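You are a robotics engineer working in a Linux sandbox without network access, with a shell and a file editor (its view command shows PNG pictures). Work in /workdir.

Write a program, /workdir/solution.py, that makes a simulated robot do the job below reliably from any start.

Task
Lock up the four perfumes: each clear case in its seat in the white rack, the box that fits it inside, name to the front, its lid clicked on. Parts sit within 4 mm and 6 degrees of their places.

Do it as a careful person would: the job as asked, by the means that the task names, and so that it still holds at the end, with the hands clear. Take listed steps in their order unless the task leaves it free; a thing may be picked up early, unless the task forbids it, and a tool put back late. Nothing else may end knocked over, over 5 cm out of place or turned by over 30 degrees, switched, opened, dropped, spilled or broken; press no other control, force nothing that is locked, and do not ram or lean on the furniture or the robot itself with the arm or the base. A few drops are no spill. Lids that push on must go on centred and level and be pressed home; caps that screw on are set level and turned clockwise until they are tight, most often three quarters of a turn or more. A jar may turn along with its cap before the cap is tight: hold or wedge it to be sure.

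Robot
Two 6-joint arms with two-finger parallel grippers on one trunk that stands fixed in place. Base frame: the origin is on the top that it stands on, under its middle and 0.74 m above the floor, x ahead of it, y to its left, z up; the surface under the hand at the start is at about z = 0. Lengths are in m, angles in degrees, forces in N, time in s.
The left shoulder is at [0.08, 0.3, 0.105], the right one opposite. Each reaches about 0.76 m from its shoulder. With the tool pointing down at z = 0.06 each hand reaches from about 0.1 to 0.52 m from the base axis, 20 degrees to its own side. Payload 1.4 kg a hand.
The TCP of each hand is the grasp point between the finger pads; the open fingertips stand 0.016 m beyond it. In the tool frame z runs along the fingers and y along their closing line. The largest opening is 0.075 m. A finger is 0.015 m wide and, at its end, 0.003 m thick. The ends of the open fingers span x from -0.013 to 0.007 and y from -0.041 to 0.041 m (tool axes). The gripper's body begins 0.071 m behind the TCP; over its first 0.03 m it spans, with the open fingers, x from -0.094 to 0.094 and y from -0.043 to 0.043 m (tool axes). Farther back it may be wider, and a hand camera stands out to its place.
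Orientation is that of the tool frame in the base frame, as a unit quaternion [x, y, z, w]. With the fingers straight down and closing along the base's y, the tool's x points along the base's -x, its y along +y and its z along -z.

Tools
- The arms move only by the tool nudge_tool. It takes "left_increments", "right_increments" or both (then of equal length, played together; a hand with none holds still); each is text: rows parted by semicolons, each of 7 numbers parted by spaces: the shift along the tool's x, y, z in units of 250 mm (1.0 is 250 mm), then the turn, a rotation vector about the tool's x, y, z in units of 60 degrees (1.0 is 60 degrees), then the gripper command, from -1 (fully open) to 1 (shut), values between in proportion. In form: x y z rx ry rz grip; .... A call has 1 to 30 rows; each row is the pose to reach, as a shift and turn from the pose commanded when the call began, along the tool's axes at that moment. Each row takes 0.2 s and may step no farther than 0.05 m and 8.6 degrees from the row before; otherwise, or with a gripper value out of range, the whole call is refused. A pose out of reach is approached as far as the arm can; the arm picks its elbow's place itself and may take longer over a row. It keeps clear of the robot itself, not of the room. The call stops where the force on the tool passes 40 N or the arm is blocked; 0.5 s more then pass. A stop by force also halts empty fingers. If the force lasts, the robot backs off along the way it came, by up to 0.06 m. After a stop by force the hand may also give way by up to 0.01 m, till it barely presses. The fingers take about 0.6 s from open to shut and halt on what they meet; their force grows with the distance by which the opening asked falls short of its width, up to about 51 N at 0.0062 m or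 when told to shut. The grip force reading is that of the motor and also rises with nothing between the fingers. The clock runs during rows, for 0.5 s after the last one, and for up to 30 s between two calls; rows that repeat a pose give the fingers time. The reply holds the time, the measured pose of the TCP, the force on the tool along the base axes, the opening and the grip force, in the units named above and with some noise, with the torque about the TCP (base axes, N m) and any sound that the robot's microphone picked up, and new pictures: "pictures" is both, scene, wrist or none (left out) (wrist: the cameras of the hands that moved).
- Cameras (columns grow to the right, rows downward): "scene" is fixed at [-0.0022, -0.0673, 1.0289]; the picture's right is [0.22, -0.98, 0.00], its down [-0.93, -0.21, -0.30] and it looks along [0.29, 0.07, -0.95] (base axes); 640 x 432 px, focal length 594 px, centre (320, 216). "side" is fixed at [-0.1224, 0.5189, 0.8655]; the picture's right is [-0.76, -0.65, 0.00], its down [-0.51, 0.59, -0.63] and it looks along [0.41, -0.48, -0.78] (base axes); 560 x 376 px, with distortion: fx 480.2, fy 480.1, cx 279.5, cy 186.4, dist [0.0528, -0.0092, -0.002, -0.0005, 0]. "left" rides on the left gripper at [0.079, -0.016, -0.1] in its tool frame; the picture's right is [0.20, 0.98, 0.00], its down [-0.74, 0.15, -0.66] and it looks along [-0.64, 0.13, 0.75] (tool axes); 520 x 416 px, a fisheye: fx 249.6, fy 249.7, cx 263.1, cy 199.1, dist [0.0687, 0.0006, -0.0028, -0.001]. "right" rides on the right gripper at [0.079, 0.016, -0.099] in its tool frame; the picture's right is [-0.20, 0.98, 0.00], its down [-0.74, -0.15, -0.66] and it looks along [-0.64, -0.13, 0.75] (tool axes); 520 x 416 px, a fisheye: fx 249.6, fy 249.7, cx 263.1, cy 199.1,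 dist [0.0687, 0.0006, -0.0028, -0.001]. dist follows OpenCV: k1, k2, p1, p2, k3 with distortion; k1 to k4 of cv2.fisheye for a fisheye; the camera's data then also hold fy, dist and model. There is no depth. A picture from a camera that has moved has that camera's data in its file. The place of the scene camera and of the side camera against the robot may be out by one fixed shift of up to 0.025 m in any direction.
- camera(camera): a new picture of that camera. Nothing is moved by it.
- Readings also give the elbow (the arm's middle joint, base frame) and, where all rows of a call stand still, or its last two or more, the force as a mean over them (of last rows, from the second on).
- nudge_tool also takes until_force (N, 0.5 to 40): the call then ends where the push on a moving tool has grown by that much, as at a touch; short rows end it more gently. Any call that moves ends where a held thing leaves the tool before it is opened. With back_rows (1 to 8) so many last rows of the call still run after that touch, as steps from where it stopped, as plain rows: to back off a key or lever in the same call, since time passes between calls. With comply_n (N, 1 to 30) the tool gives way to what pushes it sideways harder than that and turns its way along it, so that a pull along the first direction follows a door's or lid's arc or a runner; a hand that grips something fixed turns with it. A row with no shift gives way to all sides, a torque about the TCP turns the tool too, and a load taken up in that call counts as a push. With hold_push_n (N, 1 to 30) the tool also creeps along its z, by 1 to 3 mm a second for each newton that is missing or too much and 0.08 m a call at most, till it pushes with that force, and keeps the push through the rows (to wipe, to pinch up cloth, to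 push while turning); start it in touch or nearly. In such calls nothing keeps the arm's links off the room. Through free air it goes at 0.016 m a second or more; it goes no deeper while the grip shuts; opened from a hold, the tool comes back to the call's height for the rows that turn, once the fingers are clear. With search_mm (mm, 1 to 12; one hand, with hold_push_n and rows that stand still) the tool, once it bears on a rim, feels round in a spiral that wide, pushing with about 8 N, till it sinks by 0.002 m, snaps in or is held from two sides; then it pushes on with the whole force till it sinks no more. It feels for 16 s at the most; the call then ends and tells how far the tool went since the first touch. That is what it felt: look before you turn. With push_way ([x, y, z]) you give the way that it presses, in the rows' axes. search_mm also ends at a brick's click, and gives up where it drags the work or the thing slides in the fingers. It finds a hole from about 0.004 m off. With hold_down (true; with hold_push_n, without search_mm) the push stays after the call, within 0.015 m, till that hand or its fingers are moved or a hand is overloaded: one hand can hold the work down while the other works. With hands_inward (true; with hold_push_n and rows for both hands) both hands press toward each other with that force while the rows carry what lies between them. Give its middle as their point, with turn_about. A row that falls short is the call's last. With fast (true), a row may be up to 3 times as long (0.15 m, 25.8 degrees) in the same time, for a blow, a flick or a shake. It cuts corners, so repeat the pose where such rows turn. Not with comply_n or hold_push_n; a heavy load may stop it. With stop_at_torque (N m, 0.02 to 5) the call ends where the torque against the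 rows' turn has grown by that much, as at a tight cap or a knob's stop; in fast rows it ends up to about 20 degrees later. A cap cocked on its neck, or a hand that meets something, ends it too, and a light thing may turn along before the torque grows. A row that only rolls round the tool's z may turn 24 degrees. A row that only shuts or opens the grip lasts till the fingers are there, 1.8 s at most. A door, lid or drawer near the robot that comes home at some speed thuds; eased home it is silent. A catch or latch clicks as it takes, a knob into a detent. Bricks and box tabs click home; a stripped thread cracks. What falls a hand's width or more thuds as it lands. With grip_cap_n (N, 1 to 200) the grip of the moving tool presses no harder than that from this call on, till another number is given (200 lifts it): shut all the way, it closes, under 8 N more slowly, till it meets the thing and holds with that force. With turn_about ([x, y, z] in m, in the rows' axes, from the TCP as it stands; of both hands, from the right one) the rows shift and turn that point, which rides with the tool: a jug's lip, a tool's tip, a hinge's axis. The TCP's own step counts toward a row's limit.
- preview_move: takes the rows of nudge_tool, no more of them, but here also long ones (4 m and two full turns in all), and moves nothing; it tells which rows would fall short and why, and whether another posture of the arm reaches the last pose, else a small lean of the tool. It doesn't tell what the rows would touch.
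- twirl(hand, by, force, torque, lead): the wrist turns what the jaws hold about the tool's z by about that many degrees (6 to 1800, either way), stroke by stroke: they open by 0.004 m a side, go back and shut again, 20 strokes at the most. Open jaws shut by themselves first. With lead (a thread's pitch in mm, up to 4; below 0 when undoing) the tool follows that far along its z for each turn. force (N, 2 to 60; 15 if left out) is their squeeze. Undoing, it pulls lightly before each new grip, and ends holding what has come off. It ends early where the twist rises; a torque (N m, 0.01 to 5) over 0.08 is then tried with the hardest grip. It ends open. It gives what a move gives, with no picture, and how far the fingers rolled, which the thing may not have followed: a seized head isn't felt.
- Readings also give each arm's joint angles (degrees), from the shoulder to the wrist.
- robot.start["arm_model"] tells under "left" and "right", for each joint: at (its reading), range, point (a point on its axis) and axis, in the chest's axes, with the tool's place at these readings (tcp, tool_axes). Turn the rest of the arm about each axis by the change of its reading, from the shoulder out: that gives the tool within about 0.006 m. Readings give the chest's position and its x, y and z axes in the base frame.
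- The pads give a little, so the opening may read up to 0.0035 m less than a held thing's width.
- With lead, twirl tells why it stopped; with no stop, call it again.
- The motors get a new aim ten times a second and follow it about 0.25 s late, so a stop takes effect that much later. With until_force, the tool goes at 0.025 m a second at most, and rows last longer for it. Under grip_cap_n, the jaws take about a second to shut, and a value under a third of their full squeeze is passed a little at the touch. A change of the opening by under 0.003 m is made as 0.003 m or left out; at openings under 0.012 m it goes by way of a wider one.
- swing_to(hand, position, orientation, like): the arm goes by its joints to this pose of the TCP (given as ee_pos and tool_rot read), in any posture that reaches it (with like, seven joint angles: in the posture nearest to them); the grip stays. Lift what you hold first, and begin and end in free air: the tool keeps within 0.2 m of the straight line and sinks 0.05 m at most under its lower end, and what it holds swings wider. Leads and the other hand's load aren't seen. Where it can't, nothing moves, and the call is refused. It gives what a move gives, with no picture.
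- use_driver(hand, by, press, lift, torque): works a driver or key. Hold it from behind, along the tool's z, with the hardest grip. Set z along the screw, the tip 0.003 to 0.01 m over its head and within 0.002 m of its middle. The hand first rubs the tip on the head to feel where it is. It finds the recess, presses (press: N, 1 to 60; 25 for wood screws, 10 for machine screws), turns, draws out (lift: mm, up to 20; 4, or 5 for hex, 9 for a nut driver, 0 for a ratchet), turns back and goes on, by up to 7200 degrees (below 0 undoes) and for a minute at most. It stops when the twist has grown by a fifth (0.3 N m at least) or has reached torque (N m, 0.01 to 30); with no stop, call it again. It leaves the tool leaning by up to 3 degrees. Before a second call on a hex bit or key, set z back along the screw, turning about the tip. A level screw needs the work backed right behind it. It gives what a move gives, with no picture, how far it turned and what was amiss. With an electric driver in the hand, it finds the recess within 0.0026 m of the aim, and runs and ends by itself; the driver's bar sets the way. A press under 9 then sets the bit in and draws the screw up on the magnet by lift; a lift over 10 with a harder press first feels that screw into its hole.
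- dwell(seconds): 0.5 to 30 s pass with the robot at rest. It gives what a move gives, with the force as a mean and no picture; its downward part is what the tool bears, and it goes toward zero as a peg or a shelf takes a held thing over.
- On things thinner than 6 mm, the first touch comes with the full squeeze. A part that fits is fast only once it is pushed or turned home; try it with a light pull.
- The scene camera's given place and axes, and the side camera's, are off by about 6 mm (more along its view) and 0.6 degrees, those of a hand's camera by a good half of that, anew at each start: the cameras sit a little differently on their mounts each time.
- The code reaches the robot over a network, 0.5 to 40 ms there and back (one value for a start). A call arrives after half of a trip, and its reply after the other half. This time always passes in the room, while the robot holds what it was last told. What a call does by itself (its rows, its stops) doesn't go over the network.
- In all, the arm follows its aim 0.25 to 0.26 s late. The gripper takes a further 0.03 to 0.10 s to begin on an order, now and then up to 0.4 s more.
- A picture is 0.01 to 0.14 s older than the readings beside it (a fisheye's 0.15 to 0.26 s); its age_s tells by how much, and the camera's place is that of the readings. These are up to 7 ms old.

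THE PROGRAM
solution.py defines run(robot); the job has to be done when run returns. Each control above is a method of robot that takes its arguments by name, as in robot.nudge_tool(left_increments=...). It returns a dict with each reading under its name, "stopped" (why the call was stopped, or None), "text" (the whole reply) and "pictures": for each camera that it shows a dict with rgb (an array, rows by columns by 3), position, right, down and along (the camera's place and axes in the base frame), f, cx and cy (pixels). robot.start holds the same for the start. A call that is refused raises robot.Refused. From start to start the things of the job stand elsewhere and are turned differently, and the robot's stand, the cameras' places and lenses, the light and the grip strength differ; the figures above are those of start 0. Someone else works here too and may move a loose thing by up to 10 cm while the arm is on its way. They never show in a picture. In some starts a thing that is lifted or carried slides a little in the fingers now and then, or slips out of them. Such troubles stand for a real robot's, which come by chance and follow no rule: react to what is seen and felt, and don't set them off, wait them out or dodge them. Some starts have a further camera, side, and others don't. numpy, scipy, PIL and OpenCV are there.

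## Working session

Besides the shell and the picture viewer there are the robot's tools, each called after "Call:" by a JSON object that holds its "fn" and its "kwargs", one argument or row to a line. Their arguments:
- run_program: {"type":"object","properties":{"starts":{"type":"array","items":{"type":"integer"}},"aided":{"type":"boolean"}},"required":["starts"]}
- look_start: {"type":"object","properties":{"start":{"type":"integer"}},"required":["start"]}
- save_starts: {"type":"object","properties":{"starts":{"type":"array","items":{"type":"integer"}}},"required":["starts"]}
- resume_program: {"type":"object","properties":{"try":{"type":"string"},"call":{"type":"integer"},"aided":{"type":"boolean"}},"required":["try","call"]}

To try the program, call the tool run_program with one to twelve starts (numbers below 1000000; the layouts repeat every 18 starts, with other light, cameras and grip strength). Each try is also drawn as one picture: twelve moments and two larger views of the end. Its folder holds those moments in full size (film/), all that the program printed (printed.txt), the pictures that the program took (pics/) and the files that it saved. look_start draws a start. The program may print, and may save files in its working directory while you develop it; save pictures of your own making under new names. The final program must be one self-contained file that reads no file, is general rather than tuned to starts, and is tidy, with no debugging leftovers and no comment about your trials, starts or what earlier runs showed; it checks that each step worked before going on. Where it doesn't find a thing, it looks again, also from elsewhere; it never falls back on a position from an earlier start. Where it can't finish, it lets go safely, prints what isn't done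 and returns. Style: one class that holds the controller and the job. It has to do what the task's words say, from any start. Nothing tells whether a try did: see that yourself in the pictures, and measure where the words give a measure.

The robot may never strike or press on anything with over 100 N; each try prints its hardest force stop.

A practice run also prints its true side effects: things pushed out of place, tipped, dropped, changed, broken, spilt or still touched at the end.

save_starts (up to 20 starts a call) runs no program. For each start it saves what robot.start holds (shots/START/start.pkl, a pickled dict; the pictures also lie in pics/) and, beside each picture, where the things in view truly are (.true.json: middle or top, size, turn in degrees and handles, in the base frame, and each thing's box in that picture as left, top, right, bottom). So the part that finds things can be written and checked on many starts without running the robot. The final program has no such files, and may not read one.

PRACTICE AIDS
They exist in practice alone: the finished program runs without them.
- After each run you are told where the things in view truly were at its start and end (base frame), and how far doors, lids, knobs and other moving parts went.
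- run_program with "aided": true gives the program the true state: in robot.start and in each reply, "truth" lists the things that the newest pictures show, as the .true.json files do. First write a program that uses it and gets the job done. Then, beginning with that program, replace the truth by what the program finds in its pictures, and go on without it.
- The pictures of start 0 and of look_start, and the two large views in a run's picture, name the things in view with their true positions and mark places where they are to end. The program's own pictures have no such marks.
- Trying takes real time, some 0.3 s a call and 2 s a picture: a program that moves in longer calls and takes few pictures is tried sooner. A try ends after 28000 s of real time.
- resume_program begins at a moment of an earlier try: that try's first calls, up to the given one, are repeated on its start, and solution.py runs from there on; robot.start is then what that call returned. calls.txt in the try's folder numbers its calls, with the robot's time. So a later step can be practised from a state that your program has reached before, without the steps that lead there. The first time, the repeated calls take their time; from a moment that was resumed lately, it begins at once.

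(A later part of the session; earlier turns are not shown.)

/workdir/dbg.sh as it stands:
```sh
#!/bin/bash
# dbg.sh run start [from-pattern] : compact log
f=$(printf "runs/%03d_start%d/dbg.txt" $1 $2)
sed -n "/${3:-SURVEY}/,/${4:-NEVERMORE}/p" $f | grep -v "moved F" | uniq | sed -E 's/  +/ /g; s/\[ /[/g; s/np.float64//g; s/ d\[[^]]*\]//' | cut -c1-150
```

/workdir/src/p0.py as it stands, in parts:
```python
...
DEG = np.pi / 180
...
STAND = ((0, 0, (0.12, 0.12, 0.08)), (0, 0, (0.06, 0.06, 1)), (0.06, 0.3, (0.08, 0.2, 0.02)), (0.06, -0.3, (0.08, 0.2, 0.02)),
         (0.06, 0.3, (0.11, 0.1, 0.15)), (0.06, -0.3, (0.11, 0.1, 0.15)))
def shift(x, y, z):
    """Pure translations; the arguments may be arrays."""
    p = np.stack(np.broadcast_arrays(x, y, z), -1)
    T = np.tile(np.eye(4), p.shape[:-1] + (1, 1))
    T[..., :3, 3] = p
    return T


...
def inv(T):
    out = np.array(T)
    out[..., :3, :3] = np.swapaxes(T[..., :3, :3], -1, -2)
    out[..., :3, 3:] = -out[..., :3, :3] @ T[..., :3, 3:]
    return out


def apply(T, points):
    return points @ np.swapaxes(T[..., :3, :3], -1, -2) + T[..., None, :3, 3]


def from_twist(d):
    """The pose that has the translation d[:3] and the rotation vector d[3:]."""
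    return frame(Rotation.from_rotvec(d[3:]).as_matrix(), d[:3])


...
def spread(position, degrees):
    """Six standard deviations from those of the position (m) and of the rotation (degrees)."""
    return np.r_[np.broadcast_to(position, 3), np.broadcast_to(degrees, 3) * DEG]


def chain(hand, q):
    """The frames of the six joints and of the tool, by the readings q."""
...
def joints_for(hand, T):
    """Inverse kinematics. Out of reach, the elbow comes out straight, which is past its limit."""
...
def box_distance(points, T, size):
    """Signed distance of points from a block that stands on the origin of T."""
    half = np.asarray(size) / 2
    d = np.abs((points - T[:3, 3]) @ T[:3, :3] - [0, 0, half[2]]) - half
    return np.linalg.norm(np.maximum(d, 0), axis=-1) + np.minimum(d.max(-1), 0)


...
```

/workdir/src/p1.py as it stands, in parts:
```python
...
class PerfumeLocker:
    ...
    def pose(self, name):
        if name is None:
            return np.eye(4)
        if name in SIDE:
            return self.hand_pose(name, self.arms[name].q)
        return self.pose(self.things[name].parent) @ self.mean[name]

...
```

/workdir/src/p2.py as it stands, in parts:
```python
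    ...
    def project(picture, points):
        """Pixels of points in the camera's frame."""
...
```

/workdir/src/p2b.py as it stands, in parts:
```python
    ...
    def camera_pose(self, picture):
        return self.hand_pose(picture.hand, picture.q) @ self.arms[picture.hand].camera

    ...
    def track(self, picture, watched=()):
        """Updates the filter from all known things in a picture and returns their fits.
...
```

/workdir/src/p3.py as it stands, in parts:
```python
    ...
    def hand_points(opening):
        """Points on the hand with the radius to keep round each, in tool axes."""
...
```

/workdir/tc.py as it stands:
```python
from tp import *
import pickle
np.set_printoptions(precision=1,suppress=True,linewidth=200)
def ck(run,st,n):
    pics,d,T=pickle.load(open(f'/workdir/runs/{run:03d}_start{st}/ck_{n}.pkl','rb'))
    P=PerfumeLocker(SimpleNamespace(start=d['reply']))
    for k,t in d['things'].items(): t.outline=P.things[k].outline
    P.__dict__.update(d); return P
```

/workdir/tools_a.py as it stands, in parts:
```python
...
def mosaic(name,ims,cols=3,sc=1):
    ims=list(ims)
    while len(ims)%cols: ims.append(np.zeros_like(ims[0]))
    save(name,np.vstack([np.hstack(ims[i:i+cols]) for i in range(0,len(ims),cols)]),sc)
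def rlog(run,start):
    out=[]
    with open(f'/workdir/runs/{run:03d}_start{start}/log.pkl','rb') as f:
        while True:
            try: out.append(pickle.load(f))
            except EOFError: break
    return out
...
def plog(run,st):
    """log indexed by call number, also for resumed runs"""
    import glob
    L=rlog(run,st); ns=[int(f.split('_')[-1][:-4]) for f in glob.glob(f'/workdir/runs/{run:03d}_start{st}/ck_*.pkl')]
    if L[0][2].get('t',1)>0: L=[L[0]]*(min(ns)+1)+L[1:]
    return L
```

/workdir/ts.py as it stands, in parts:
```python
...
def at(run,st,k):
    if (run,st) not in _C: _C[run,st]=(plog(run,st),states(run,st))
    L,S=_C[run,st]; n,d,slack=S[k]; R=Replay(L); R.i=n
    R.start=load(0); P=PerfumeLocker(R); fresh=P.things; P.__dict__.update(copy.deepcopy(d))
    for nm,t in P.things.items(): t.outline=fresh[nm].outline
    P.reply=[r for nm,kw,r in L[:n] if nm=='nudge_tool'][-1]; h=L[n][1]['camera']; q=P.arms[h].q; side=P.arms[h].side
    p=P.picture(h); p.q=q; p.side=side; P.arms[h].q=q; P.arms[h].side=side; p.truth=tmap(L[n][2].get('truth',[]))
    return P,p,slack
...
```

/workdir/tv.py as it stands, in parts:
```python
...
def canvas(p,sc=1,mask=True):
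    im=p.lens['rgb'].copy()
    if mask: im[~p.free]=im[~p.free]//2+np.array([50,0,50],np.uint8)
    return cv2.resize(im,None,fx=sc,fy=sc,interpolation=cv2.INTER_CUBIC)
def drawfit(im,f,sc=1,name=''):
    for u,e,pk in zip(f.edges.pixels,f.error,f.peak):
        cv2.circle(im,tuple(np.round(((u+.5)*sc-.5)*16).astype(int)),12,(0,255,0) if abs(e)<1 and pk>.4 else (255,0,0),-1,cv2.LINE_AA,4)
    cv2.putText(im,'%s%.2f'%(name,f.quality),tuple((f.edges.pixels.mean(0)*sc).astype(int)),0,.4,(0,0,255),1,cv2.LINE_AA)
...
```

```bash
cd /workdir && ./dbg.sh 14 2 'PLAN broad box' | head -90; echo; ./dbg.sh 14 9 'PLAN tall box' 'PLAN slim box'
```

```text
[171 402s] PLAN broad box right w34 t10 half0 at [343.3 -301.5 0. ] up1.0 stand [480. -340.] up1
[174 410s] pic 48 r *brb:100/52
[176 416s] grip 34.0 f17.3 centre -0.4
[178 418s] pic 49 r *brb:96/58
[181 428s] pic 50 r rack:96/28 *brb:94/37
[184 434s] PLAN broad box right w34 t25 half0 at [480. -340. 0.] up1.0 
[187 438s] pic 51 r rack:65/23! *brb:90/52
[189 444s] grip 33.7 f17.5 centre -0.1
[191 446s] pic 52 r rack:92/14! *brb:97/35
[192 449s] TROUBLE broad box Trouble('it slipped out of the fingers')
[192 449s] SEARCH broad box [404.2 -305.1 102.4]
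[197 457s] view 53 right [248.8 -260.6 237.3]
[199 462s] view 54 right [311.1 -488.9 220.8]
[203 475s] view 55 left [407.6 -49.1 255.3]
[203 475s] pic 55 r *brb:100/63
[203 475s] pic 55 r tab:27/43! *brb:96/66
[203 475s] pic 55 l *brb:93/59
[203 475s] FOUND broad box [411.3 -391.6 17. ] up0.0 done False TRUE [0.428, -0.384, 0.017] 90
[203 475s] PLAN broad box right w60 t-105 half0 at [404.4 -349.1 17. ] up0.0 stand [211.6 -432.2] up0
[209 497s] pic 56 r *brb:100/63
[211 502s] grip 59.9 f17.5 centre 0.1
[213 504s] pic 57 r *brb:100/22
[213 504s] REPLAN broad box right w60 t-105 half0 at [401. -348.5 40.4] up-0.0 stand [467.5 -287.7] up0
[215 508s] pic 58 r *brb:100/23
[218 514s] PLAN broad box right w60 t-50 half0 at [467.5 -287.7 17. ] up0.0 stand [190. -390.] up1
[221 521s] pic 59 r rack:96/29 *brb:87/88
[223 526s] grip 59.9 f18.0 centre -0.1
[225 528s] pic 60 r rack:96/25 *brb:92/27
[225 528s] REPLAN broad box right w60 t-50 half0 at [461.5 -286.4 36.7] up-0.0 stand [190. -400.] up1
[227 536s] pic 61 r *brb:100/27
[230 542s] PLAN broad box right w60 t20 half0 at [190. -400. 0.] up1.0 
[234 553s] pic 62 r *brb:98/88
[236 558s] grip 59.9 f18.0 centre -0.2
[238 560s] pic 63 r *brb:100/66
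[240 566s] pic 64 r rack:88/197 brc:88/68 *brb:98/59 EST[3.8 -7.3 91.8] TRUE[3.9 -7.1 92. ] y0 t2/0
[243 574s] settle [0.8 -0.6] -> [0.1 -0.3 0.1 0.3 -0.5] n 2 h 10.7
[244 574s] pic 65 r rack:90/181 brc:89/64 *brb:94/58 EST[1.2 -1.6 82.7] TRUE[1. -1. 83.] y-1 t2/0
[247 583s] settle [0.6 -0.7] -> [0.2 -0.7 0.1 0.4 -0.8] n 3 h 10.6
[252 592s] pic 66 r rack:90/255 brc:73/69 *brb:92/68 EST[1.4 0.6 -0. ] TRUE[1. -0. 0.] y0 t0/0
[252 592s] PLAN squat box right w34 t20 half0 at [344.6 -443.9 0. ] up1.0 
[255 600s] pic 67 r rack:90/20 *sqb:96/86
[257 605s] grip 33.7 f17.2 centre -0.4
[259 607s] pic 68 r rack:93/137 sqc:35/37! *sqb:93/30
[261 612s] pic 69 r rack:85/48 sqc:81/61 *sqb:100/30 EST[-1.1 -0.2 74.6] TRUE[1. -0. 75.] y1 t4/0
[264 620s] settle [3.2 -4.3] -> [0.8 -0. 0.2 0.2 0.4] n 2 h 10.3
[265 620s] pic 70 r rack:82/47 sqc:86/79 *sqb:100/30 EST[-0.7 0.5 66.6] TRUE[1. -0. 67.] y1 t2/0
[265 620s] settle [0.5 -0. ] -> [0.5 -0. 0.2 0.3 0.5] n 0 h 10.6
[270 630s] pic 71 r rack:70/102 sqc:75/78 *sqb:89/74 EST[-1. 1.2 -0. ] TRUE[1. -1. 0.] y0 t0/0
[270 630s] PLAN tall lid left w49 t25 half0 at [213.6 -107. 0. ] up1.0 
[274 643s] pic 72 l rack:97/98 *tal:100/74
[276 648s] grip 48.8 f34.2 centre 2.7
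[278 649s] pic 73 l rack:96/98 *tal:100/40
[281 659s] pic 74 l rack:96/31 tac:72/69 *tal:100/40 EST[-0.3 -5.9 40.4] TRUE[-0.1 -7. 40. ] y-1 t5/0
[282 659s] pic 75 r rack:88/242 tac:64/75! brc:32/62! EST[-0.4 -6. 40.5] TRUE[-0.1 -7. 40. ] y-1 t5/0
[286 670s] settle [1.7 3.7] -> [0.2 -0.2 -0.6 0. -0.8] n 3 h 24.5
[287 670s] pic 76 l rack:94/38 tac:77/62 *tal:90/40 EST[-0.9 -2.7 30.5] TRUE[-1.1 -3. 30. ] y-2 t4/0
[288 670s] pic 77 r rack:85/243 tac:69/76 brc:30/62! EST[-0.8 -2.7 30.5] TRUE[-1.1 -3. 30. ] y-2 t4/0
[288 670s] settle [-0.1 -0.2] -> [-0.1 -0.2 -0.8 0.1 -0.6] n 0 h 24.1
[291 679s] push [0 0 -8] rel [-0.7 0.2 -0.1 -0.3 -0.2 -0.7] clicked False
[292 679s] pic 78 r rack:86/241 brc:32/62! tac:73/34 EST[0.7 -0.3 -0. ] TRUE[0. 0. 1.] y-2 t0/0
[293 682s] NOTE ['heard: snap']
[294 683s] push [0 0 -8] rel [-1. 0.4 -0.7 -0.4 -0.2 -0.7] clicked True
[296 686s] PLAN slim lid right w49 t25 half0 at [257.4 60.6 0. ] up1.0 
[300 698s] pic 79 r rack:83/103 slc:67/28! *sll:100/80
[302 702s] grip 48.8 f34.1 centre -0.2
[304 704s] pic 80 r rack:87/94 slc:82/50 *sll:100/45
[307 713s] pic 81 r rack:72/22! slc:76/50 *sll:95/45 EST[-0.2 -4. 40.3] TRUE[-0.1 -4. 40. ] y2 t5/0
[308 713s] pic 82 l rack:87/241 slc:70/72 brc:26/61! EST[-0.1 -4. 40.4] TRUE[-0.1 -4. 40. ] y2 t5/0
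[311 721s] settle [-1.1 3.8] -> [0.5 -0.1 -0.3 0.1 -0.6] n 2 h 24.3
[312 721s] pic 83 r rack:80/21 slc:84/45 *sll:85/47 EST[0.6 -1.4 31.2] TRUE[-0. -2. 31.] y1 t3/0
[313 721s] pic 84 l rack:89/238 slc:76/71 brc:24/61! EST[0.6 -1.3 31.3] TRUE[-0. -2. 31.] y1 t3/0
[313 721s] settle [0.1 -0.2] -> [0.1 -0.2 -0.3 0.2 -0.4] n 0 h 24.8
[316 729s] push [0 0 -8] rel [0.5 0.5 1.7 -0.2 0.4 -0.3] clicked False
[317 729s] pic 85 l rack:90/240 brc:26/61! slc:78/28 EST[-0.6 -0.6 1.7] TRUE[0. 0. 1.] y1 t0/0
[319 733s] push [0 0 -8] rel [0.9 0.8 1.3 -0.2 0.4 -0.3] clicked False
[320 736s] NOTE ['heard: snap']
[321 737s] push [0 0 -16] rel [0.9 0.8 -0.3 -0.1 0.4 -0.3] clicked True
[323 740s] PLAN broad lid right w49 t20 half1 at [287.8 -202.5 0. ] up1.0 
[327 750s] pic 86 r rack:92/122 brc:55/43! *brl:100/86
[329 755s] grip 48.5 f34.0 centre -0.6
[331 757s] pic 87 r rack:80/60 brc:64/34! *brl:95/48
[334 766s] pic 88 r rack:81/32 brc:58/36! *brl:89/49 EST[1.2 -1. 40.4] TRUE[2. -2. 41.] y1 t5/0
[335 766s] pic 89 l rack:91/140 brc:59/74! *brl:88/18 EST[1.9 -1.2 40.5] TRUE[2. -2. 41.] y1 t5/0
[341 783s] settle [-2.6 2.8] -> [0.1 -0.4 -0.1 -0.4 -0.4] n 5 h 24.4
[342 783s] pic 90 r rack:77/31 brc:55/52! *brl:92/50 EST[-0.9 0.1 30.5] TRUE[-1. -1. 31.] y0 t4/0
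[343 783s] pic 91 l rack:89/139 brc:57/73! *brl:94/17 EST[-0.2 -0. 31. ] TRUE[-1. -1. 31.] y0 t4/0
[345 790s] settle [0.6 -0.8] -> [0.2 -0.1 -0.1 -0.3 0.5] n 2 h 24.1
[348 797s] push [0 0 -8] rel [0.6 -0.2 5.6 -0.1 -0.5 0.5] clicked False
[349 797s] pic 92 l rack:91/138 brc:71/38 *brl:100/16 EST[0.1 0. 5.8] TRUE[-0. -2. 6.] y1 t1/0
[351 800s] pic 93 r rack:78/32 brc:67/53 *brl:86/50 EST[0.6 -1.7 29.9] TRUE[1. -3. 31.] y1 t4/0

[114 273s] PLAN tall box left w36 t30 half0 at [375.2 -132.4 0. ] up1.0 
[117 279s] pic 34 l rack:100/12! *tab:97/92
[119 285s] grip 35.8 f19.4 centre -0.9
[121 287s] pic 35 l *tab:97/71
[124 295s] pic 36 l rack:83/30 tac:97/49 *tab:91/69 EST[2.2 8.5 118.9] TRUE[-2. -8. 119.] y0 t3/0
[129 309s] settle [2.2 -3.6] -> [-0.4 0.5 0.4 0.2 -1. ] n 4 h 10.1
[130 309s] pic 37 l rack:92/52 tac:89/47 *tab:88/69 EST[0.4 3.3 113.9] TRUE[-0. -2. 114.] y-1 t2/0
[130 309s] settle [0.2 -0. ] -> [0.2 -0. 0.3 0.1 -1. ] n 0 h 10.0
[135 319s] pic 38 l rack:77/176 tac:82/84 *tab:60/74! EST[0. 0. -0.] TRUE[1. -2. -0.] y0 t0/0
[135 319s] SEARCH tall box [342.6 235.1 12. ]
[139 325s] view 39 left [192.1 222.9 250.1]
[142 333s] view 40 right [335.4 -51.7 195.2]
[146 347s] view 41 left [341.7 348.7 300.9]
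[146 347s] pic 41 l tac:74/85 *tab:67/79! EST[0. 0. -0.] TRUE[1. -2. -0.] y0 t0/0
[146 347s] pic 41 r rack:60/123! tac:63/101! *tab:86/73 EST[10.4 0.6 -2.1] TRUE[1. -2. -0.] y0 t0/0
[146 347s] pic 41 l *tab:50/92! EST[10.4 0.6 -2.1] TRUE[1. -2. -0.] y0 t0/0
[149 358s] view 42 left [103.3 299.5 198.7]
[149 358s] pic 42 l rack:80/328 tac:70/54 *tab:76/71 EST[1.3 5. 0.9] TRUE[1. -2. -0.] y0 t0/0
[149 358s] FOUND tall box [336.9 236.4 71.9] up1.0 done False TRUE [0.341, 0.236, 0.071] 0
[149 358s] TROUBLE tall box Trouble('it is out of reach')
[149 358s] PLAN slim box right w48 t5 half0 at [161.3 -192.1 0. ] up1.0 stand [160. -90.] up1
```

```bash
cd /workdir && export OMP_NUM_THREADS=1 OPENBLAS_NUM_THREADS=1 && cat > ts3.py <<'E'
from ts import *
# crops around a named thing: raw | masked with fits ; args: run:start:pic:name[:half]
ims=[]
for a in sys.argv[1:]:
    a=a.split(':'); run,st,k=map(int,a[:3]); n=a[3].replace('_',' '); R=int(a[4]) if len(a)>4 else 80; sc=int(480/(2*R))
    P,p,slack=at(run,st,k); c=P.project(p,(inv(P.camera_pose(p))@P.pose(n)@[0,0,P.things[n].size[2]*.7,1])[:3]); fits=P.track(p,slack); raw=canvas(p,sc,False); im=canvas(p,sc,True)
    for m,f in fits.items():
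        if f is not None: drawfit(im,f,sc)
    x=int(np.clip(c[0]-R,0,520-2*R))*sc; y=int(np.clip(c[1]-R,0,416-2*R))*sc
    ims+=[cv2.resize(i[y:y+2*R*sc,x:x+2*R*sc],(480,480)) for i in (raw,im)]
    print(k,{n:'%.2f/%d'%(f.quality,f.count) for n,f in fits.items() if f is not None})
mosaic('m0',ims,4 if len(ims)>2 else 2)
E
python3 ts3.py 14:2:77:tall_case:60 14:2:84:slim_case:60 14:2:91:broad_case:60 14:9:38:tall_box:120 14:9:41:tall_box:80 14:9:42:tall_box:80
```

```text
77 {'rack': '0.86/243', 'slim lid': '0.95/80', 'squat box': '0.96/54', 'broad lid': '1.00/67', 'tall box': '0.72/50', 'broad box': '0.77/56', 'slim box': '0.71/55', 'slim case': '0.65/83', 'tall case': '0.70/76', 'broad case': '0.31/62', 'squat case': '0.77/56'}
84 {'rack': '0.89/238', 'broad box': '0.76/59', 'broad lid': '0.85/62', 'squat box': '1.00/54', 'tall lid': '0.98/55', 'slim case': '0.76/71', 'broad case': '0.25/61', 'slim box': '0.61/23', 'squat case': '0.75/56', 'tall box': '0.65/20', 'tall case': '0.77/47', 'squat lid': '1.00/17'}
91 {'rack': '0.89/139', 'squat box': '0.85/54', 'tall lid': '0.93/61', 'slim lid': '0.87/61', 'squat lid': '1.00/64', 'broad case': '0.58/73', 'broad box': '0.89/19', 'squat case': '0.68/56', 'slim case': '0.68/22', 'tall case': '1.00/16', 'broad lid': '0.94/17'}
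38 {'rack': '0.77/176', 'broad case': '0.80/111', 'slim case': '0.88/108', 'tall case': '0.82/84', 'squat case': '0.89/45', 'tall box': '0.61/74'}
41 {'rack': '0.70/182', 'slim box': '0.93/90', 'tall lid': '1.00/74', 'broad lid': '1.00/65', 'broad case': '0.92/128', 'squat case': '0.82/120', 'slim case': '0.84/100', 'tall case': '0.77/82', 'slim lid': '1.00/27', 'squat box': '1.00/18', 'tall box': '0.58/78'}
42 {'rack': '0.80/328', 'broad box': '1.00/88', 'tall lid': '1.00/74', 'slim lid': '1.00/80', 'squat case': '0.88/112', 'broad case': '0.74/111', 'slim case': '0.88/75', 'tall case': '0.70/54', 'squat lid': '1.00/18', 'tall box': '0.76/71'}
```

View /workdir/v/m0.png

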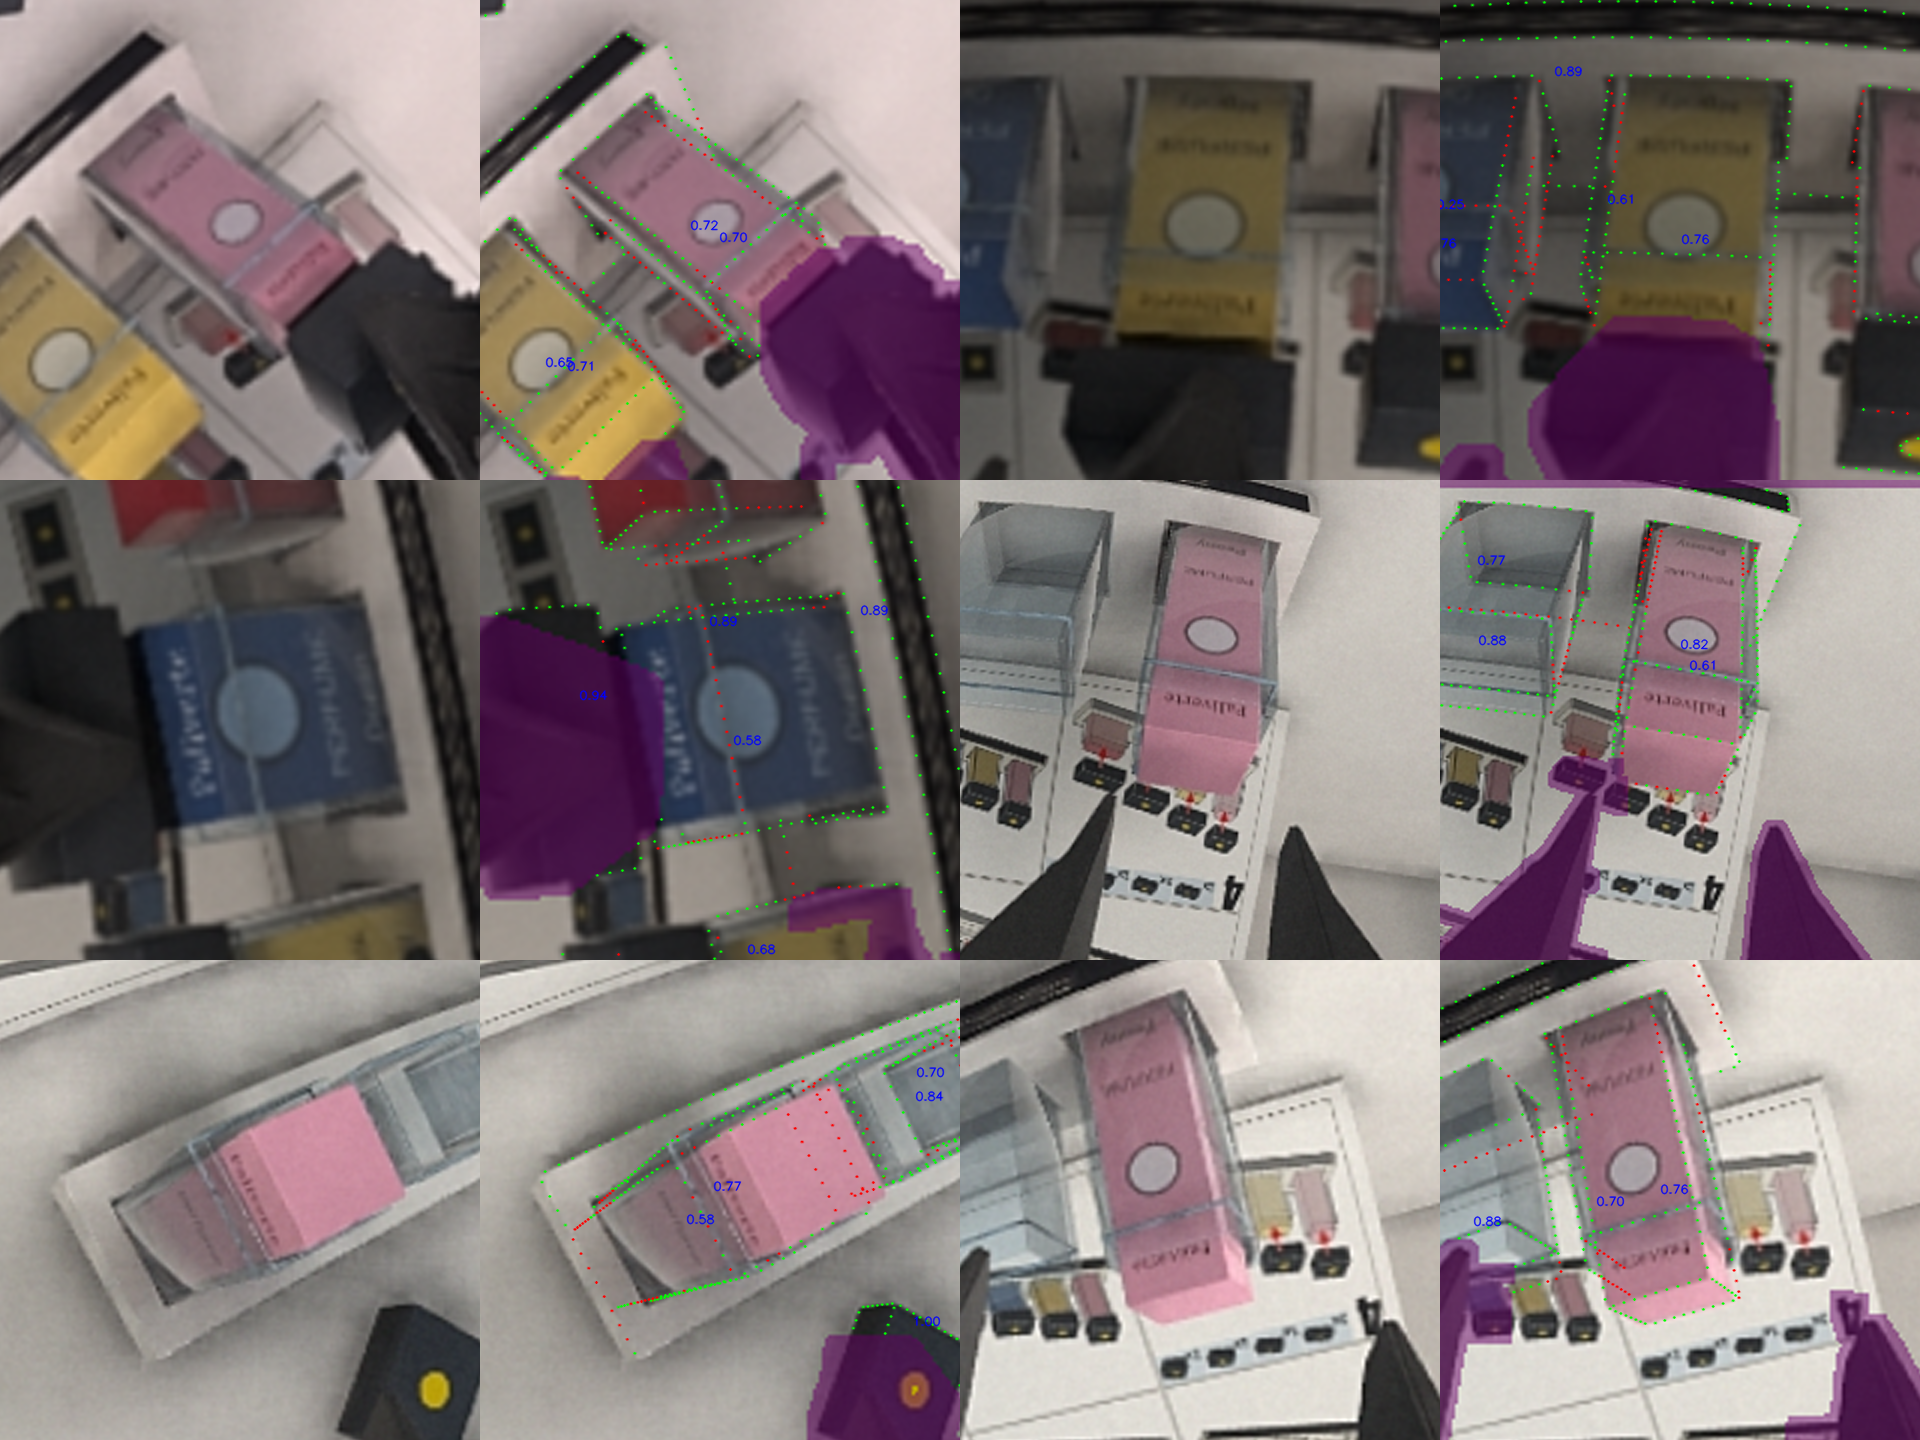

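```bash
cd /workdir && ./dbg.sh 14 2 '\[348 ' | sed 's/rack:[0-9/!]* //' | head -40; echo; ./dbg.sh 14 9 'PLAN slim lid' | sed 's/rack:[0-9/!]* //'| grep -v TROUBLE
```

```text
[348 797s] push [0 0 -8] rel [0.6 -0.2 5.6 -0.1 -0.5 0.5] clicked False
[349 797s] pic 92 l brc:71/38 *brl:100/16 EST[0.1 0. 5.8] TRUE[-0. -2. 6.] y1 t1/0
[351 800s] pic 93 r brc:67/53 *brl:86/50 EST[0.6 -1.7 29.9] TRUE[1. -3. 31.] y1 t4/0
[352 800s] pic 94 l brc:60/74! *brl:83/12! EST[0.6 -1.7 29.9] TRUE[1. -3. 31.] y1 t4/0
[356 811s] settle [-4.1 2.9] -> [0.3 -0.1 -0.1 -0.5 -0.5] n 3 h 23.8
[357 811s] pic 95 r brc:41/34! *brl:91/49 EST[-0.4 0.1 28.5] TRUE[1. -2. 30.] y0 t7/0
[358 811s] pic 96 l brc:58/73! *brl:100/18 EST[0.5 -0.2 29.3] TRUE[1. -2. 30.] y0 t7/0
[363 826s] settle [0.8 -0.5] -> [-0.2 -0.3 -1.5 -1.2 -0.5] n 5 h 25.0
[364 826s] pic 97 r brc:45/35! *brl:87/49 EST[0.2 -1. 31. ] TRUE[1. -2. 31.] y0 t6/0
[365 826s] pic 98 l brc:57/73! *brl:100/17 EST[0.6 -1. 31.3] TRUE[1. -2. 31.] y0 t6/0
[369 838s] settle [-0.1 -0.2] -> [-0.3 0.2 -1.6 -1. 0. ] n 4 h 23.9
[371 845s] NOTE ['heard: snap']
[372 846s] push [0 0 -8] rel [-0.8 0.8 0.2 -0.9 -0.5 0. ] clicked True
[374 849s] PLAN squat lid right w49 t30 half0 at [233.7 172.2 0. ] up1.0 
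[379 863s] pic 99 r *sql:100/92
[381 868s] grip 48.8 f34.0 centre -0.5
[383 870s] pic 100 r *sql:92/51
[386 882s] pic 101 r sqc:80/35 *sql:84/51 EST[-2.7 -2. 42.8] TRUE[-3. -1.9 42. ] y1 t6/0
[387 882s] pic 102 l sqc:78/69 *sql:97/45 EST[-3. -1.9 41.9] TRUE[-3. -1.9 42. ] y1 t6/0
[389 888s] settle [3.4 0.5] -> [-0.1 -0.1 -0.5 0.8 0.2] n 1 h 23.1
[390 888s] pic 103 r sqc:69/33! *sql:83/54 EST[-0.8 0.4 29.2] TRUE[1. -0. 29.] y0 t4/0
[391 888s] pic 104 l sqc:77/67 *sql:100/43 EST[-0.1 0.2 28.9] TRUE[1. -0. 29.] y0 t4/0
[391 888s] settle [-0.3 -0.1] -> [-0.3 -0.1 -0.7 0.8 0.1] n 0 h 22.3
[394 896s] push [0 0 -8] rel [0.1 0.4 0.2 0.1 0.9 0.2] clicked False
[395 899s] NOTE ['heard: snap']
[396 900s] push [0 0 -16] rel [0.8 0.5 -1.1 0. 0.7 0.3] clicked True

[226 528s] PLAN slim lid left w49 t15 half0 at [230.8 170. 0. ] up1.0 
[230 539s] pic 62 l *sll:100/80
[232 544s] grip 48.9 f30.1 centre -1.2
[234 545s] pic 63 l *sll:95/46
[237 556s] pic 64 l slc:85/34 *sll:97/45 EST[-1.2 -4. 37.5] TRUE[-1. -4. 37.] y-1 t7/0
[238 556s] pic 65 r slc:79/69 *sll:85/20 EST[-1.1 -4. 37.3] TRUE[-1. -4. 37.] y-1 t7/0
[242 568s] settle [1.6 3.7] -> [-0.5 -0.1 -0.4 0.3 0.3] n 3 h 24.2
[243 568s] pic 66 l slc:89/29 *sll:95/45 EST[-0.1 -1.7 31. ] TRUE[-0. -2. 31.] y-1 t6/0
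[244 568s] pic 67 r slc:80/68 *sll:100/19 EST[-0.1 -1.7 30.9] TRUE[-0. -2. 31.] y-1 t6/0
[250 586s] settle [-0.6 -0.5] -> [-0.4 -0.2 -0.4 0.1 -0.9] n 6 h 24.7
[253 595s] push [0 0 -8] rel [-0.2 -0.2 0.8 0.5 -0.4 -0.9] clicked False
[254 597s] NOTE ['heard: snap']
[255 598s] push [0 0 -16] rel [0. -0.8 -0.1 0.5 -0.7 -1. ] clicked True
[257 602s] PLAN broad lid right w49 t0 half0 at [100.2 76.8 0. ] up1.0 stand [410. -300.] up1
[262 621s] pic 68 r brc:68/29! *brl:81/86
[264 626s] grip 48.7 f30.3 centre -0.5
[266 627s] pic 69 r brc:87/24 *brl:80/50
[266 627s] REPLAN broad lid right w49 t0 half0 at [100.9 76. 24.7] up1.0 stand [160. -110.] up1
[268 634s] pic 70 r *brl:70/50
[271 641s] PLAN broad lid left w49 t20 half1 at [160. -110. 0.] up1.0 
[275 652s] pic 71 l *brl:100/86
[277 657s] grip 48.7 f30.7 centre -1.0
[279 659s] pic 72 l *brl:100/48
[282 671s] pic 73 l *brl:95/48 EST[0.3 -5.9 41.6] TRUE[-0. -5. 41.] y-1 t5/0
[283 671s] pic 74 r brc:38/65! EST[0.3 -6. 41.5] TRUE[-0. -5. 41.] y-1 t5/0
[288 685s] settle [0. -0.9] -> [0.4 -0.2 -0.3 0.2 -0.3] n 4 h 24.5
[289 685s] pic 75 l *brl:97/48 EST[-0.3 -0.6 31.3] TRUE[-1. 0. 31.] y-2 t5/0
[290 685s] pic 76 r brc:40/60! EST[-0.3 -0.7 31.3] TRUE[-1. 0. 31.] y-2 t5/0
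[290 685s] settle [0.1 -0.2] -> [0.1 -0.2 -0.3 0.1 -0.4] n 0 h 24.9
[293 694s] push [0 0 -8] rel [0.1 0.3 0.6 0.6 -0.3 -0.5] clicked False
[294 697s] NOTE ['heard: snap']
[295 698s] push [0 0 -16] rel [0.1 0.2 -0.3 0.5 -0.4 -0.6] clicked True
[297 701s] PLAN squat lid left w49 t15 half1 at [147.9 188.1 0. ] up1.0 
[301 712s] pic 77 l *sql:100/92
[302 714s] NOTE ["left hand out of reach, approached as far as the arm can: row 6 (row 6: the arm would meet the robot's body; short by 0.008 m and 0.
[303 716s] grip 48.7 f30.3 centre -0.9
[305 718s] pic 78 l *sql:100/53
[308 730s] pic 79 l sqc:100/16 *sql:84/53 EST[-3.4 4.3 38.2] TRUE[-2.1 5. 38. ] y0 t5/0
[309 730s] pic 80 r sqc:80/70 *sql:96/32 EST[-2.7 4.4 38. ] TRUE[-2.1 5. 38. ] y0 t5/0
[318 756s] settle [1.4 -2.1] -> [1.6 -0.6 -0.1 -0.5 0.1] n 8 h 22.2
[319 756s] pic 81 l sqc:91/12! *sql:94/53 EST[0.4 0.7 29.3] TRUE[-0. 1. 29.] y0 t3/0
[320 756s] pic 82 r sqc:81/70 *sql:95/40 EST[-0.2 0.9 29.2] TRUE[-0. 1. 29.] y0 t3/0
[328 780s] settle [0.9 -0.9] -> [1.2 -0.8 0.2 -0.1 -0.2] n 8 h 24.0
[329 780s] pic 83 l sqc:100/13! *sql:100/53 EST[0.4 -0.9 30.8] TRUE[0. 0. 31.] y-1 t3/0
[330 780s] pic 84 r sqc:81/70 *sql:95/42 EST[0.1 -0.6 30.9] TRUE[0. 0. 31.] y-1 t3/0
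[335 796s] settle [0.5 0.7] -> [0.4 0.1 0.3 0.1 -0.1] n 5 h 23.8
[338 803s] push [0 0 -8] rel [1.9 -0.7 1. 0.6 -0.8 0.3] clicked False
[339 806s] NOTE ['heard: snap']
[340 807s] push [0 0 -16] rel [2. -0.7 0.5 0.6 -0.8 0.3] clicked True
```

```bash
cd /workdir && export OMP_NUM_THREADS=1 OPENBLAS_NUM_THREADS=1 && cat > t38.py <<'E'
from tc import *
L=plog(14,9); n,k,r=L[302]; print([x for x in r if x not in('text','truth','pictures')]); print(r['text'][-700:]); print(r['stopped'])
P=ck(14,9,297); q=np.delete(r['left_joint angles'],2)*DEG; print(q/DEG); T=chain('left',q)[-1]; print(np.round(T,3)*1000)
for F in chain('left',q): print(F[:3,3]*1000)
h=P.hand_points(.075); pts=apply(T,h[:,:3])
for x,y,s in STAND: d=box_distance(pts,shift(x,y,0),s)-h[:,3]; print(x,y,s,'%.1f'%(d.min()*1000),h[d.argmin()]*1000)
import re,glob
for f in glob.glob('runs/*/log.pkl'):
    run,st=re.match(r'runs/(\d+)_start(\d+)',f).groups()
    for i,(n,k,r) in enumerate(rlog(int(run),int(st))):
        if 'out of reach' in r.get('text',''): print(run,st,i,[l[:200] for l in r['text'].split('\n') if 'out of reach' in l])
E
python3 t38.py
```

```text
['stopped', 't', 'left_ee_pos', 'left_tool_rot', 'left_force', 'left_ft_torque', 'left_grip_width', 'left_finger_force', 'left_joint angles', 'left_elbow', 'left hand out of reach, approached as far as the arm can', 'right_ee_pos', 'right_tool_rot', 'right_force', 'right_ft_torque', 'right_grip_width', 'right_finger_force', 'right_joint angles', 'right_elbow', "left joints allow a turn about the tool's z of", 'chest position', 'chest axes']
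_joint angles: [53.7, -33.5, 0.0, 147.8, 52.2, 81.1, -40.5]
left_elbow: [-0.014, 0.4011, 0.3248]
left hand out of reach, approached as far as the arm can: row 6 (row 6: the arm would meet the robot's body; short by 0.008 m and 0.0 degrees)
right_ee_pos: [0.221, -0.2988, 0.26]
right_tool_rot: [0.001, 0.942, 0.002, 0.335]
right_force: [0.3, 1.7, 0.8]
right_ft_torque: [0.03, 0.01, -0.05]
right_grip_width: 0.0617
right_finger_force: 0.0
right_joint angles: [0.3, -39.2, 0.0, 102.2, 78.0, 90.0, 0.4]
right_elbow: [-0.0869, -0.301, 0.3101]
left joints allow a turn about the tool's z of: [0.0, 0.0]
chest position: [0.0001, 0.0001, 0.105]
chest axes: [[1.0, 0.0, 0.0], [0.0, 1.0, 0.0], [0.0, 0.0, 1.0]]
None
[ 53.7 -33.5 147.8  52.2  81.1 -40.5]
[[  93.  996.   12.  149.]
 [ 957.  -86. -277.  183.]
 [-275.   37. -961.   35.]
 [   0.    0.    0. 1000.]]
[ 60. 300. 105.]
[ 71.8 283.9 105. ]
[-14.4 401.3 325.1]
[132.4 201.5 279. ]
[142.6 187.5 207.1]
[142.6 187.5 207.1]
[148.7 183.5  35.2]
0 0 (0.12, 0.12, 0.08) 79.7 [-90.  -60.5 -71.    0. ]
0 0 (0.06, 0.06, 1) 104.6 [-90.  -60.5 -71.    0. ]
0.06 0.3 (0.08, 0.2, 0.02) 14.0 [  7.  -44.5   0.    0. ]
0.06 -0.3 (0.08, 0.2, 0.02) 337.6 [-90.  -37.5 -71.    0. ]
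0.06 0.3 (0.11, 0.1, 0.15) 15.9 [  79.    0. -100.   24.]
0.06 -0.3 (0.11, 0.1, 0.15) 365.4 [-82.   0. -85.  14.]
007 1 45 ['left hand out of reach, approached as far as the arm can: row 2 (row 2: joint 4 at its end (1 is at the shoulder); short by 0.016 m and 3.0 degrees)']
007 1 46 ['left hand out of reach, approached as far as the arm can: row 1 (row 1: joint 4 at its end (1 is at the shoulder); short by 0.031 m and 4.0 degrees)']
007 1 47 ['left hand out of reach, approached as far as the arm can: row 1 (row 1: joint 4 at its end (1 is at the shoulder); short by 0.035 m and 5.0 degrees)']
007 1 48 ['left hand out of reach, approached as far as the arm can: row 1 (row 1: joint 4 at its end (1 is at the shoulder); short by 0.035 m and 5.0 degrees)']
007 1 49 ['left hand out of reach, approached as far as the arm can: row 1 (row 1: joint 4 at its end (1 is at the shoulder); short by 0.037 m and 5.0 degrees)']
007 1 50 ['left hand out of reach, approached as far as the arm can: row 1 (row 1: joint 4 at its end (1 is at the shoulder); short by 0.035 m and 5.0 degrees)']
007 1 51 ['left hand out of reach, approached as far as the arm can: row 1 (row 1: joint 4 at its end (1 is at the shoulder); short by 0.037 m and 5.0 degrees)']
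007 1 52 ['left hand out of reach, approached as far as the arm can: row 1 (row 1: joint 4 at its end (1 is at the shoulder); short by 0.033 m and 4.0 degrees)']
007 1 53 ['left hand out of reach, approached as far as the arm can: row 1 (row 1: joint 4 at its end (1 is at the shoulder); short by 0.041 m and 5.0 degrees)']
007 1 54 ['left hand out of reach, approached as far as the arm can: row 1 (row 1: joint 4 at its end (1 is at the shoulder); short by 0.037 m and 5.0 degrees)']
007 1 55 ['left hand out of reach, approached as far as the arm can: row 1 (row 1: joint 4 at its end (1 is at the shoulder); short by 0.034 m and 4.0 degrees)']
007 1 56 ['left hand out of reach, approached as far as the arm can: row 1 (row 1: joint 4 at its end (1 is at the shoulder); short by 0.039 m and 5.0 degrees)']
007 1 57 ['left hand out of reach, approached as far as the arm can: row 1 (row 1: joint 4 at its end (1 is at the shoulder); short by 0.031 m and 4.0 degrees)']
007 1 58 ['left hand out of reach, approached as far as the arm can: row 1 (row 1: joint 4 at its end (1 is at the shoulder); short by 0.02 m and 2.0 degrees)']
007 1 59 ['left hand out of reach, approached as far as the arm can: row 1 (row 1: joint 4 at its end (1 is at the shoulder); short by 0.034 m and 4.0 degrees)']
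007 1 60 ['left hand out of reach, approached as far as the arm can: row 1 (row 1: joint 4 at its end (1 is at the shoulder); short by 0.02 m and 3.0 degrees)']
007 1 61 ['left hand out of reach, approached as far as the arm can: row 1 (row 1: joint 4 at its end (1 is at the shoulder); short by 0.038 m and 5.0 degrees)']
007 1 62 ['left hand out of reach, approached as far as the arm can: row 1 (row 1: joint 4 at its end (1 is at the shoulder); short by 0.034 m and 4.0 degrees)']
007 1 63 ['left hand out of reach, approached as far as the arm can: row 1 (row 1: joint 4 at its end (1 is at the shoulder); short by 0.033 m and 5.0 degrees)']
007 1 64 ['left hand out of reach, approached as far as the arm can: row 1 (row 1: joint 4 at its end (1 is at the shoulder); short by 0.036 m and 5.0 degrees)']
007 1 65 ['left hand out of reach, approached as far as the arm can: row 1 (row 1: joint 4 at its end (1 is at the shoulder); short by 0.033 m and 5.0 degrees)']
007 1 66 ['left hand out of reach, approached as far as the arm can: row 1 (row 1: joint 4 at its end (1 is at the shoulder); short by 0.036 m and 5.0 degrees)']
007 1 67 ['left hand out of reach, approached as far as the arm can: row 1 (row 1: joint 4 at its end (1 is at the shoulder); short by 0.034 m and 4.0 degrees)']
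007 1 68 ['left hand out of reach, approached as far as the arm can: row 1 (row 1: joint 4 at its end (1 is at the shoulder); short by 0.035 m and 4.0 degrees)']
007 1 69 ['left hand out of reach, approached as far as the arm can: row 1 (row 1: joint 4 at its end (1 is at the shoulder); short by 0.037 m and 5.0 degrees)']
007 1 70 ['left hand out of reach, approached as far as the arm can: row 1 (row 1: joint 4 at its end (1 is at the shoulder); short by 0.035 m and 4.0 degrees)']
007 1 71 ['left hand out of reach, approached as far as the arm can: row 1 (row 1: joint 4 at its end (1 is at the shoulder); short by 0.038 m and 5.0 degrees)']
007 1 72 ['left hand out of reach, approached as far as the arm can: row 1 (row 1: joint 4 at its end (1 is at the shoulder); short by 0.034 m and 4.0 degrees)']
007 1 73 ['left hand out of reach, approached as far as the arm can: row 1 (row 1: joint 4 at its end (1 is at the shoulder); short by 0.036 m and 5.0 degrees)']
007 1 74 ['left hand out of reach, approached as far as the arm can: row 1 (row 1: joint 4 at its end (1 is at the shoulder); short by 0.036 m and 4.0 degrees)']
007 1 75 ['left hand out of reach, approached as far as the arm can: row 1 (row 1: joint 4 at its end (1 is at the shoulder); short by 0.036 m and 5.0 degrees)']
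007 1 76 ['left hand out of reach, approached as far as the arm can: row 1 (row 1: joint 4 at its end (1 is at the shoulder); short by 0.036 m and 5.0 degrees)']
007 1 77 ['left hand out of reach, approached as far as the arm can: row 1 (row 1: joint 4 at its end (1 is at the shoulder); short by 0.041 m and 5.0 degrees)']
007 1 78 ['left hand out of reach, approached as far as the arm can: row 1 (row 1: joint 4 at its end (1 is at the shoulder); short by 0.034 m and 4.0 degrees)']
007 1 79 ['left hand out of reach, approached as far as the arm can: row 1 (row 1: joint 4 at its end (1 is at the shoulder); short by 0.034 m and 5.0 degrees)']
007 1 80 ['left hand out of reach, approached as far as the arm can: row 1 (row 1: joint 4 at its end (1 is at the shoulder); short by 0.036 m and 5.0 degrees)']
007 1 81 ['left hand out of reach, approached as far as the arm can: row 1 (row 1: joint 4 at its end (1 is at the shoulder); short by 0.037 m and 5.0 degrees)']
007 1 82 ['left hand out of reach, approached as far as the arm can: row 1 (row 1: joint 4 at its end (1 is at the shoulder); short by 0.035 m and 5.0 degrees)']
007 1 83 ['left hand out of reach, approached as far as the arm can: row 1 (row 1: joint 4 at its end (1 is at the shoulder); short by 0.035 m and 5.0 degrees)']
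007 1 84 ['left hand out of reach, approached as far as the arm can: row 1 (row 1: joint 4 at its end (1 is at the shoulder); short by 0.035 m and 5.0 degrees)']
007 1 85 ['left hand out of reach, approached as far as the arm can: row 1 (row 1: joint 4 at its end (1 is at the shoulder); short by 0.035 m and 5.0 degrees)']
007 1 86 ['left hand out of reach, approached as far as the arm can: row 1 (row 1: joint 4 at its end (1 is at the shoulder); short by 0.038 m and 5.0 degrees)']
007 1 87 ['left hand out of reach, approached as far as the arm can: row 1 (row 1: joint 4 at its end (1 is at the shoulder); short by 0.033 m and 5.0 degrees)']
007 1 88 ['left hand out of reach, approached as far as the arm can: row 1 (row 1: joint 4 at its end (1 is at the shoulder); short by 0.031 m and 4.0 degrees)']
007 1 89 ['left hand out of reach, approached as far as the arm can: row 1 (row 1: joint 4 at its end (1 is at the shoulder); short by 0.037 m and 5.0 degrees)']
007 1 110 ['left hand out of reach, approached as far as the arm can: row 1 (row 1: joint 4 at its end (1 is at the shoulder); short by 0.006 m and 0.0 degrees)']
007 1 111 ['left hand out of reach, approached as far as the arm can: row 1 (row 1: joint 4 at its end (1 is at the shoulder); short by 0.032 m and 4.0 degrees)']
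007 1 112 ['left hand out of reach, approached as far as the arm can: row 1 (row 1: joint 4 at its end (1 is at the shoulder); short by 0.033 m and 4.0 degrees)']
007 1 113 ['left hand out of reach, approached as far as the arm can: row 1 (row 1: joint 4 at its end (1 is at the shoulder); short by 0.033 m and 4.0 degrees)']
007 1 114 ['left hand out of reach, approached as far as the arm can: row 1 (row 1: joint 4 at its end (1 is at the shoulder); short by 0.036 m and 4.0 degrees)']
007 1 115 ['left hand out of reach, approached as far as the arm can: row 1 (row 1: joint 4 at its end (1 is at the shoulder); short by 0.033 m and 4.0 degrees)']
007 1 116 ['left hand out of reach, approached as far as the arm can: row 1 (row 1: joint 4 at its end (1 is at the shoulder); short by 0.031 m and 3.0 degrees)']
007 1 117 ['left hand out of reach, approached as far as the arm can: row 1 (row 1: joint 4 at its end (1 is at the shoulder); short by 0.033 m and 4.0 degrees)']
007 1 118 ['left hand out of reach, approached as far as the arm can: row 1 (row 1: joint 4 at its end (1 is at the shoulder); short by 0.032 m and 4.0 degrees)']
007 1 119 ['left hand out of reach, approached as far as the arm can: row 1 (row 1: joint 4 at its end (1 is at the shoulder); short by 0.035 m and 5.0 degrees)']
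007 1 120 ['left hand out of reach, approached as far as the arm can: row 1 (row 1: joint 4 at its end (1 is at the shoulder); short by 0.035 m and 4.0 degrees)']
007 1 121 ['left hand out of reach, approached as far as the arm can: row 1 (row 1: joint 4 at its end (1 is at the shoulder); short by 0.033 m and 4.0 degrees)']
007 1 122 ['left hand out of reach, approached as far as the arm can: row 1 (row 1: joint 4 at its end (1 is at the shoulder); short by 0.027 m and 4.0 degrees)']
007 1 123 ['left hand out of reach, approached as far as the arm can: row 1 (row 1: joint 4 at its end (1 is at the shoulder); short by 0.037 m and 4.0 degrees)']
007 1 124 ['left hand out of reach, approached as far as the arm can: row 1 (row 1: joint 4 at its end (1 is at the shoulder); short by 0.034 m and 4.0 degrees)']
007 1 125 ['left hand out of reach, approached as far as the arm can: row 1 (row 1: joint 4 at its end (1 is at the shoulder); short by 0.038 m and 5.0 degrees)']
007 1 126 ['left hand out of reach, approached as far as the arm can: row 1 (row 1: joint 4 at its end (1 is at the shoulder); short by 0.032 m and 4.0 degrees)']
007 1 131 ['left hand out of reach, approached as far as the arm can: row 1 (row 1: joint 4 at its end (1 is at the shoulder); short by 0.01 m and 1.0 degrees)']
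007 1 136 ['left hand out of reach, approached as far as the arm can: row 2 (row 2: joint 4 at its end (1 is at the shoulder); short by 0.027 m and 3.0 degrees)']
007 1 141 ['left hand out of reach, approached as far as the arm can: row 1 (row 1: joint 4 at its end (1 is at the shoulder); short by 0.01 m and 1.0 degrees)']
007 1 146 ['left hand out of reach, approached as far as the arm can: row 1 (row 1: joint 4 at its end (1 is at the shoulder); short by 0.006 m and 0.0 degrees)']
007 1 151 ['left hand out of reach, approached as far as the arm can: row 1 (row 1: joint 4 at its end (1 is at the shoulder); short by 0.011 m and 1.0 degrees)']
014 9 302 ["left hand out of reach, approached as far as the arm can: row 6 (row 6: the arm would meet the robot's body; short by 0.008 m and 0.0 degrees)"]
008 1 249 ['left hand out of reach, approached as far as the arm can: row 6 (row 6: joint 4 at its end (1 is at the shoulder); short by 0.005 m and 0.0 degrees)']
```

```bash
cd /workdir && export OMP_NUM_THREADS=1 OPENBLAS_NUM_THREADS=1 && cat > t38.py <<'E'
from tc import *
def aims(run,st,hand):
    L=plog(run,st); T=chain(hand,np.delete(L[0][2][hand+'_joint angles'],2)*DEG)[-1]
    for i,(n,k,r) in enumerate(L):
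        if n=='nudge_tool' and hand+'_increments' in k and 'refused' not in r:
            rows=np.array([x.split() for x in k[hand+'_increments'].split(';')],float); T=T@from_twist(rows[-1,:6]*spread(.25,60))
            q=np.delete(r[hand+'_joint angles'],2)*DEG
            if r['stopped']: T=chain(hand,q)[-1]
            yield i,joints_for(hand,T),q,T
for i,a,q,T in aims(14,9,'left'):
    if i in(298,299,300,302,303,304,306,310,311,312,313,341,342,343,344): print(i,(q-a)/DEG,(chain('left',q)[-1]-T)[:3,3]*1000)
E
python3 t38.py
```

```text
299 [ 0.2  0.5 -0.1  0.6 -0.2  0. ] [-2.6 -0.3 -2.7]
300 [ 0.2  0.3  0.5 -0.3 -0.2  0.4] [-1.6  0.1 -2.9]
302 [-0.3 -0.2 -1.4  2.2  0.5 -0.5] [1.1 3.  6. ]
303 [-0.3 -0.2 -1.4  2.1  0.5 -0.5] [1.4 2.7 6.1]
304 [ 0.2 -0.2  0.1  1.   0.5  0.1] [-2.2  4.3 -0.6]
306 [ 0.   0.9 -0.6  0.2  1.7  0.3] [ 4.4  2.  -3.5]
310 [-0.1  0.5 -0.2  0.1  0.9  0.3] [ 2.6  1.6 -3.1]
311 [-0.2  0.1  0.   0.1  1.3  0.4] [ 3.5  3.6 -1. ]
312 [-0.2  0.2  0.   0.1  1.3  0.3] [ 3.6  3.5 -1.9]
313 [-0.2  0.3 -0.1  0.4  1.2 -0. ] [ 3.   3.9 -1.6]
341 [-0.1 -0.3 -0.3 -0.1 -0.2 -0. ] [ 1.2 -1.2  3.6]
342 [-0.3  0.4 -0.5  1.   0.6  0.1] [ 1.1  4.2 -0.9]
343 [ 2.7 -0.3 -0.9  0.3  3.8  1.7] [-1.1  2.1  5.2]
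```

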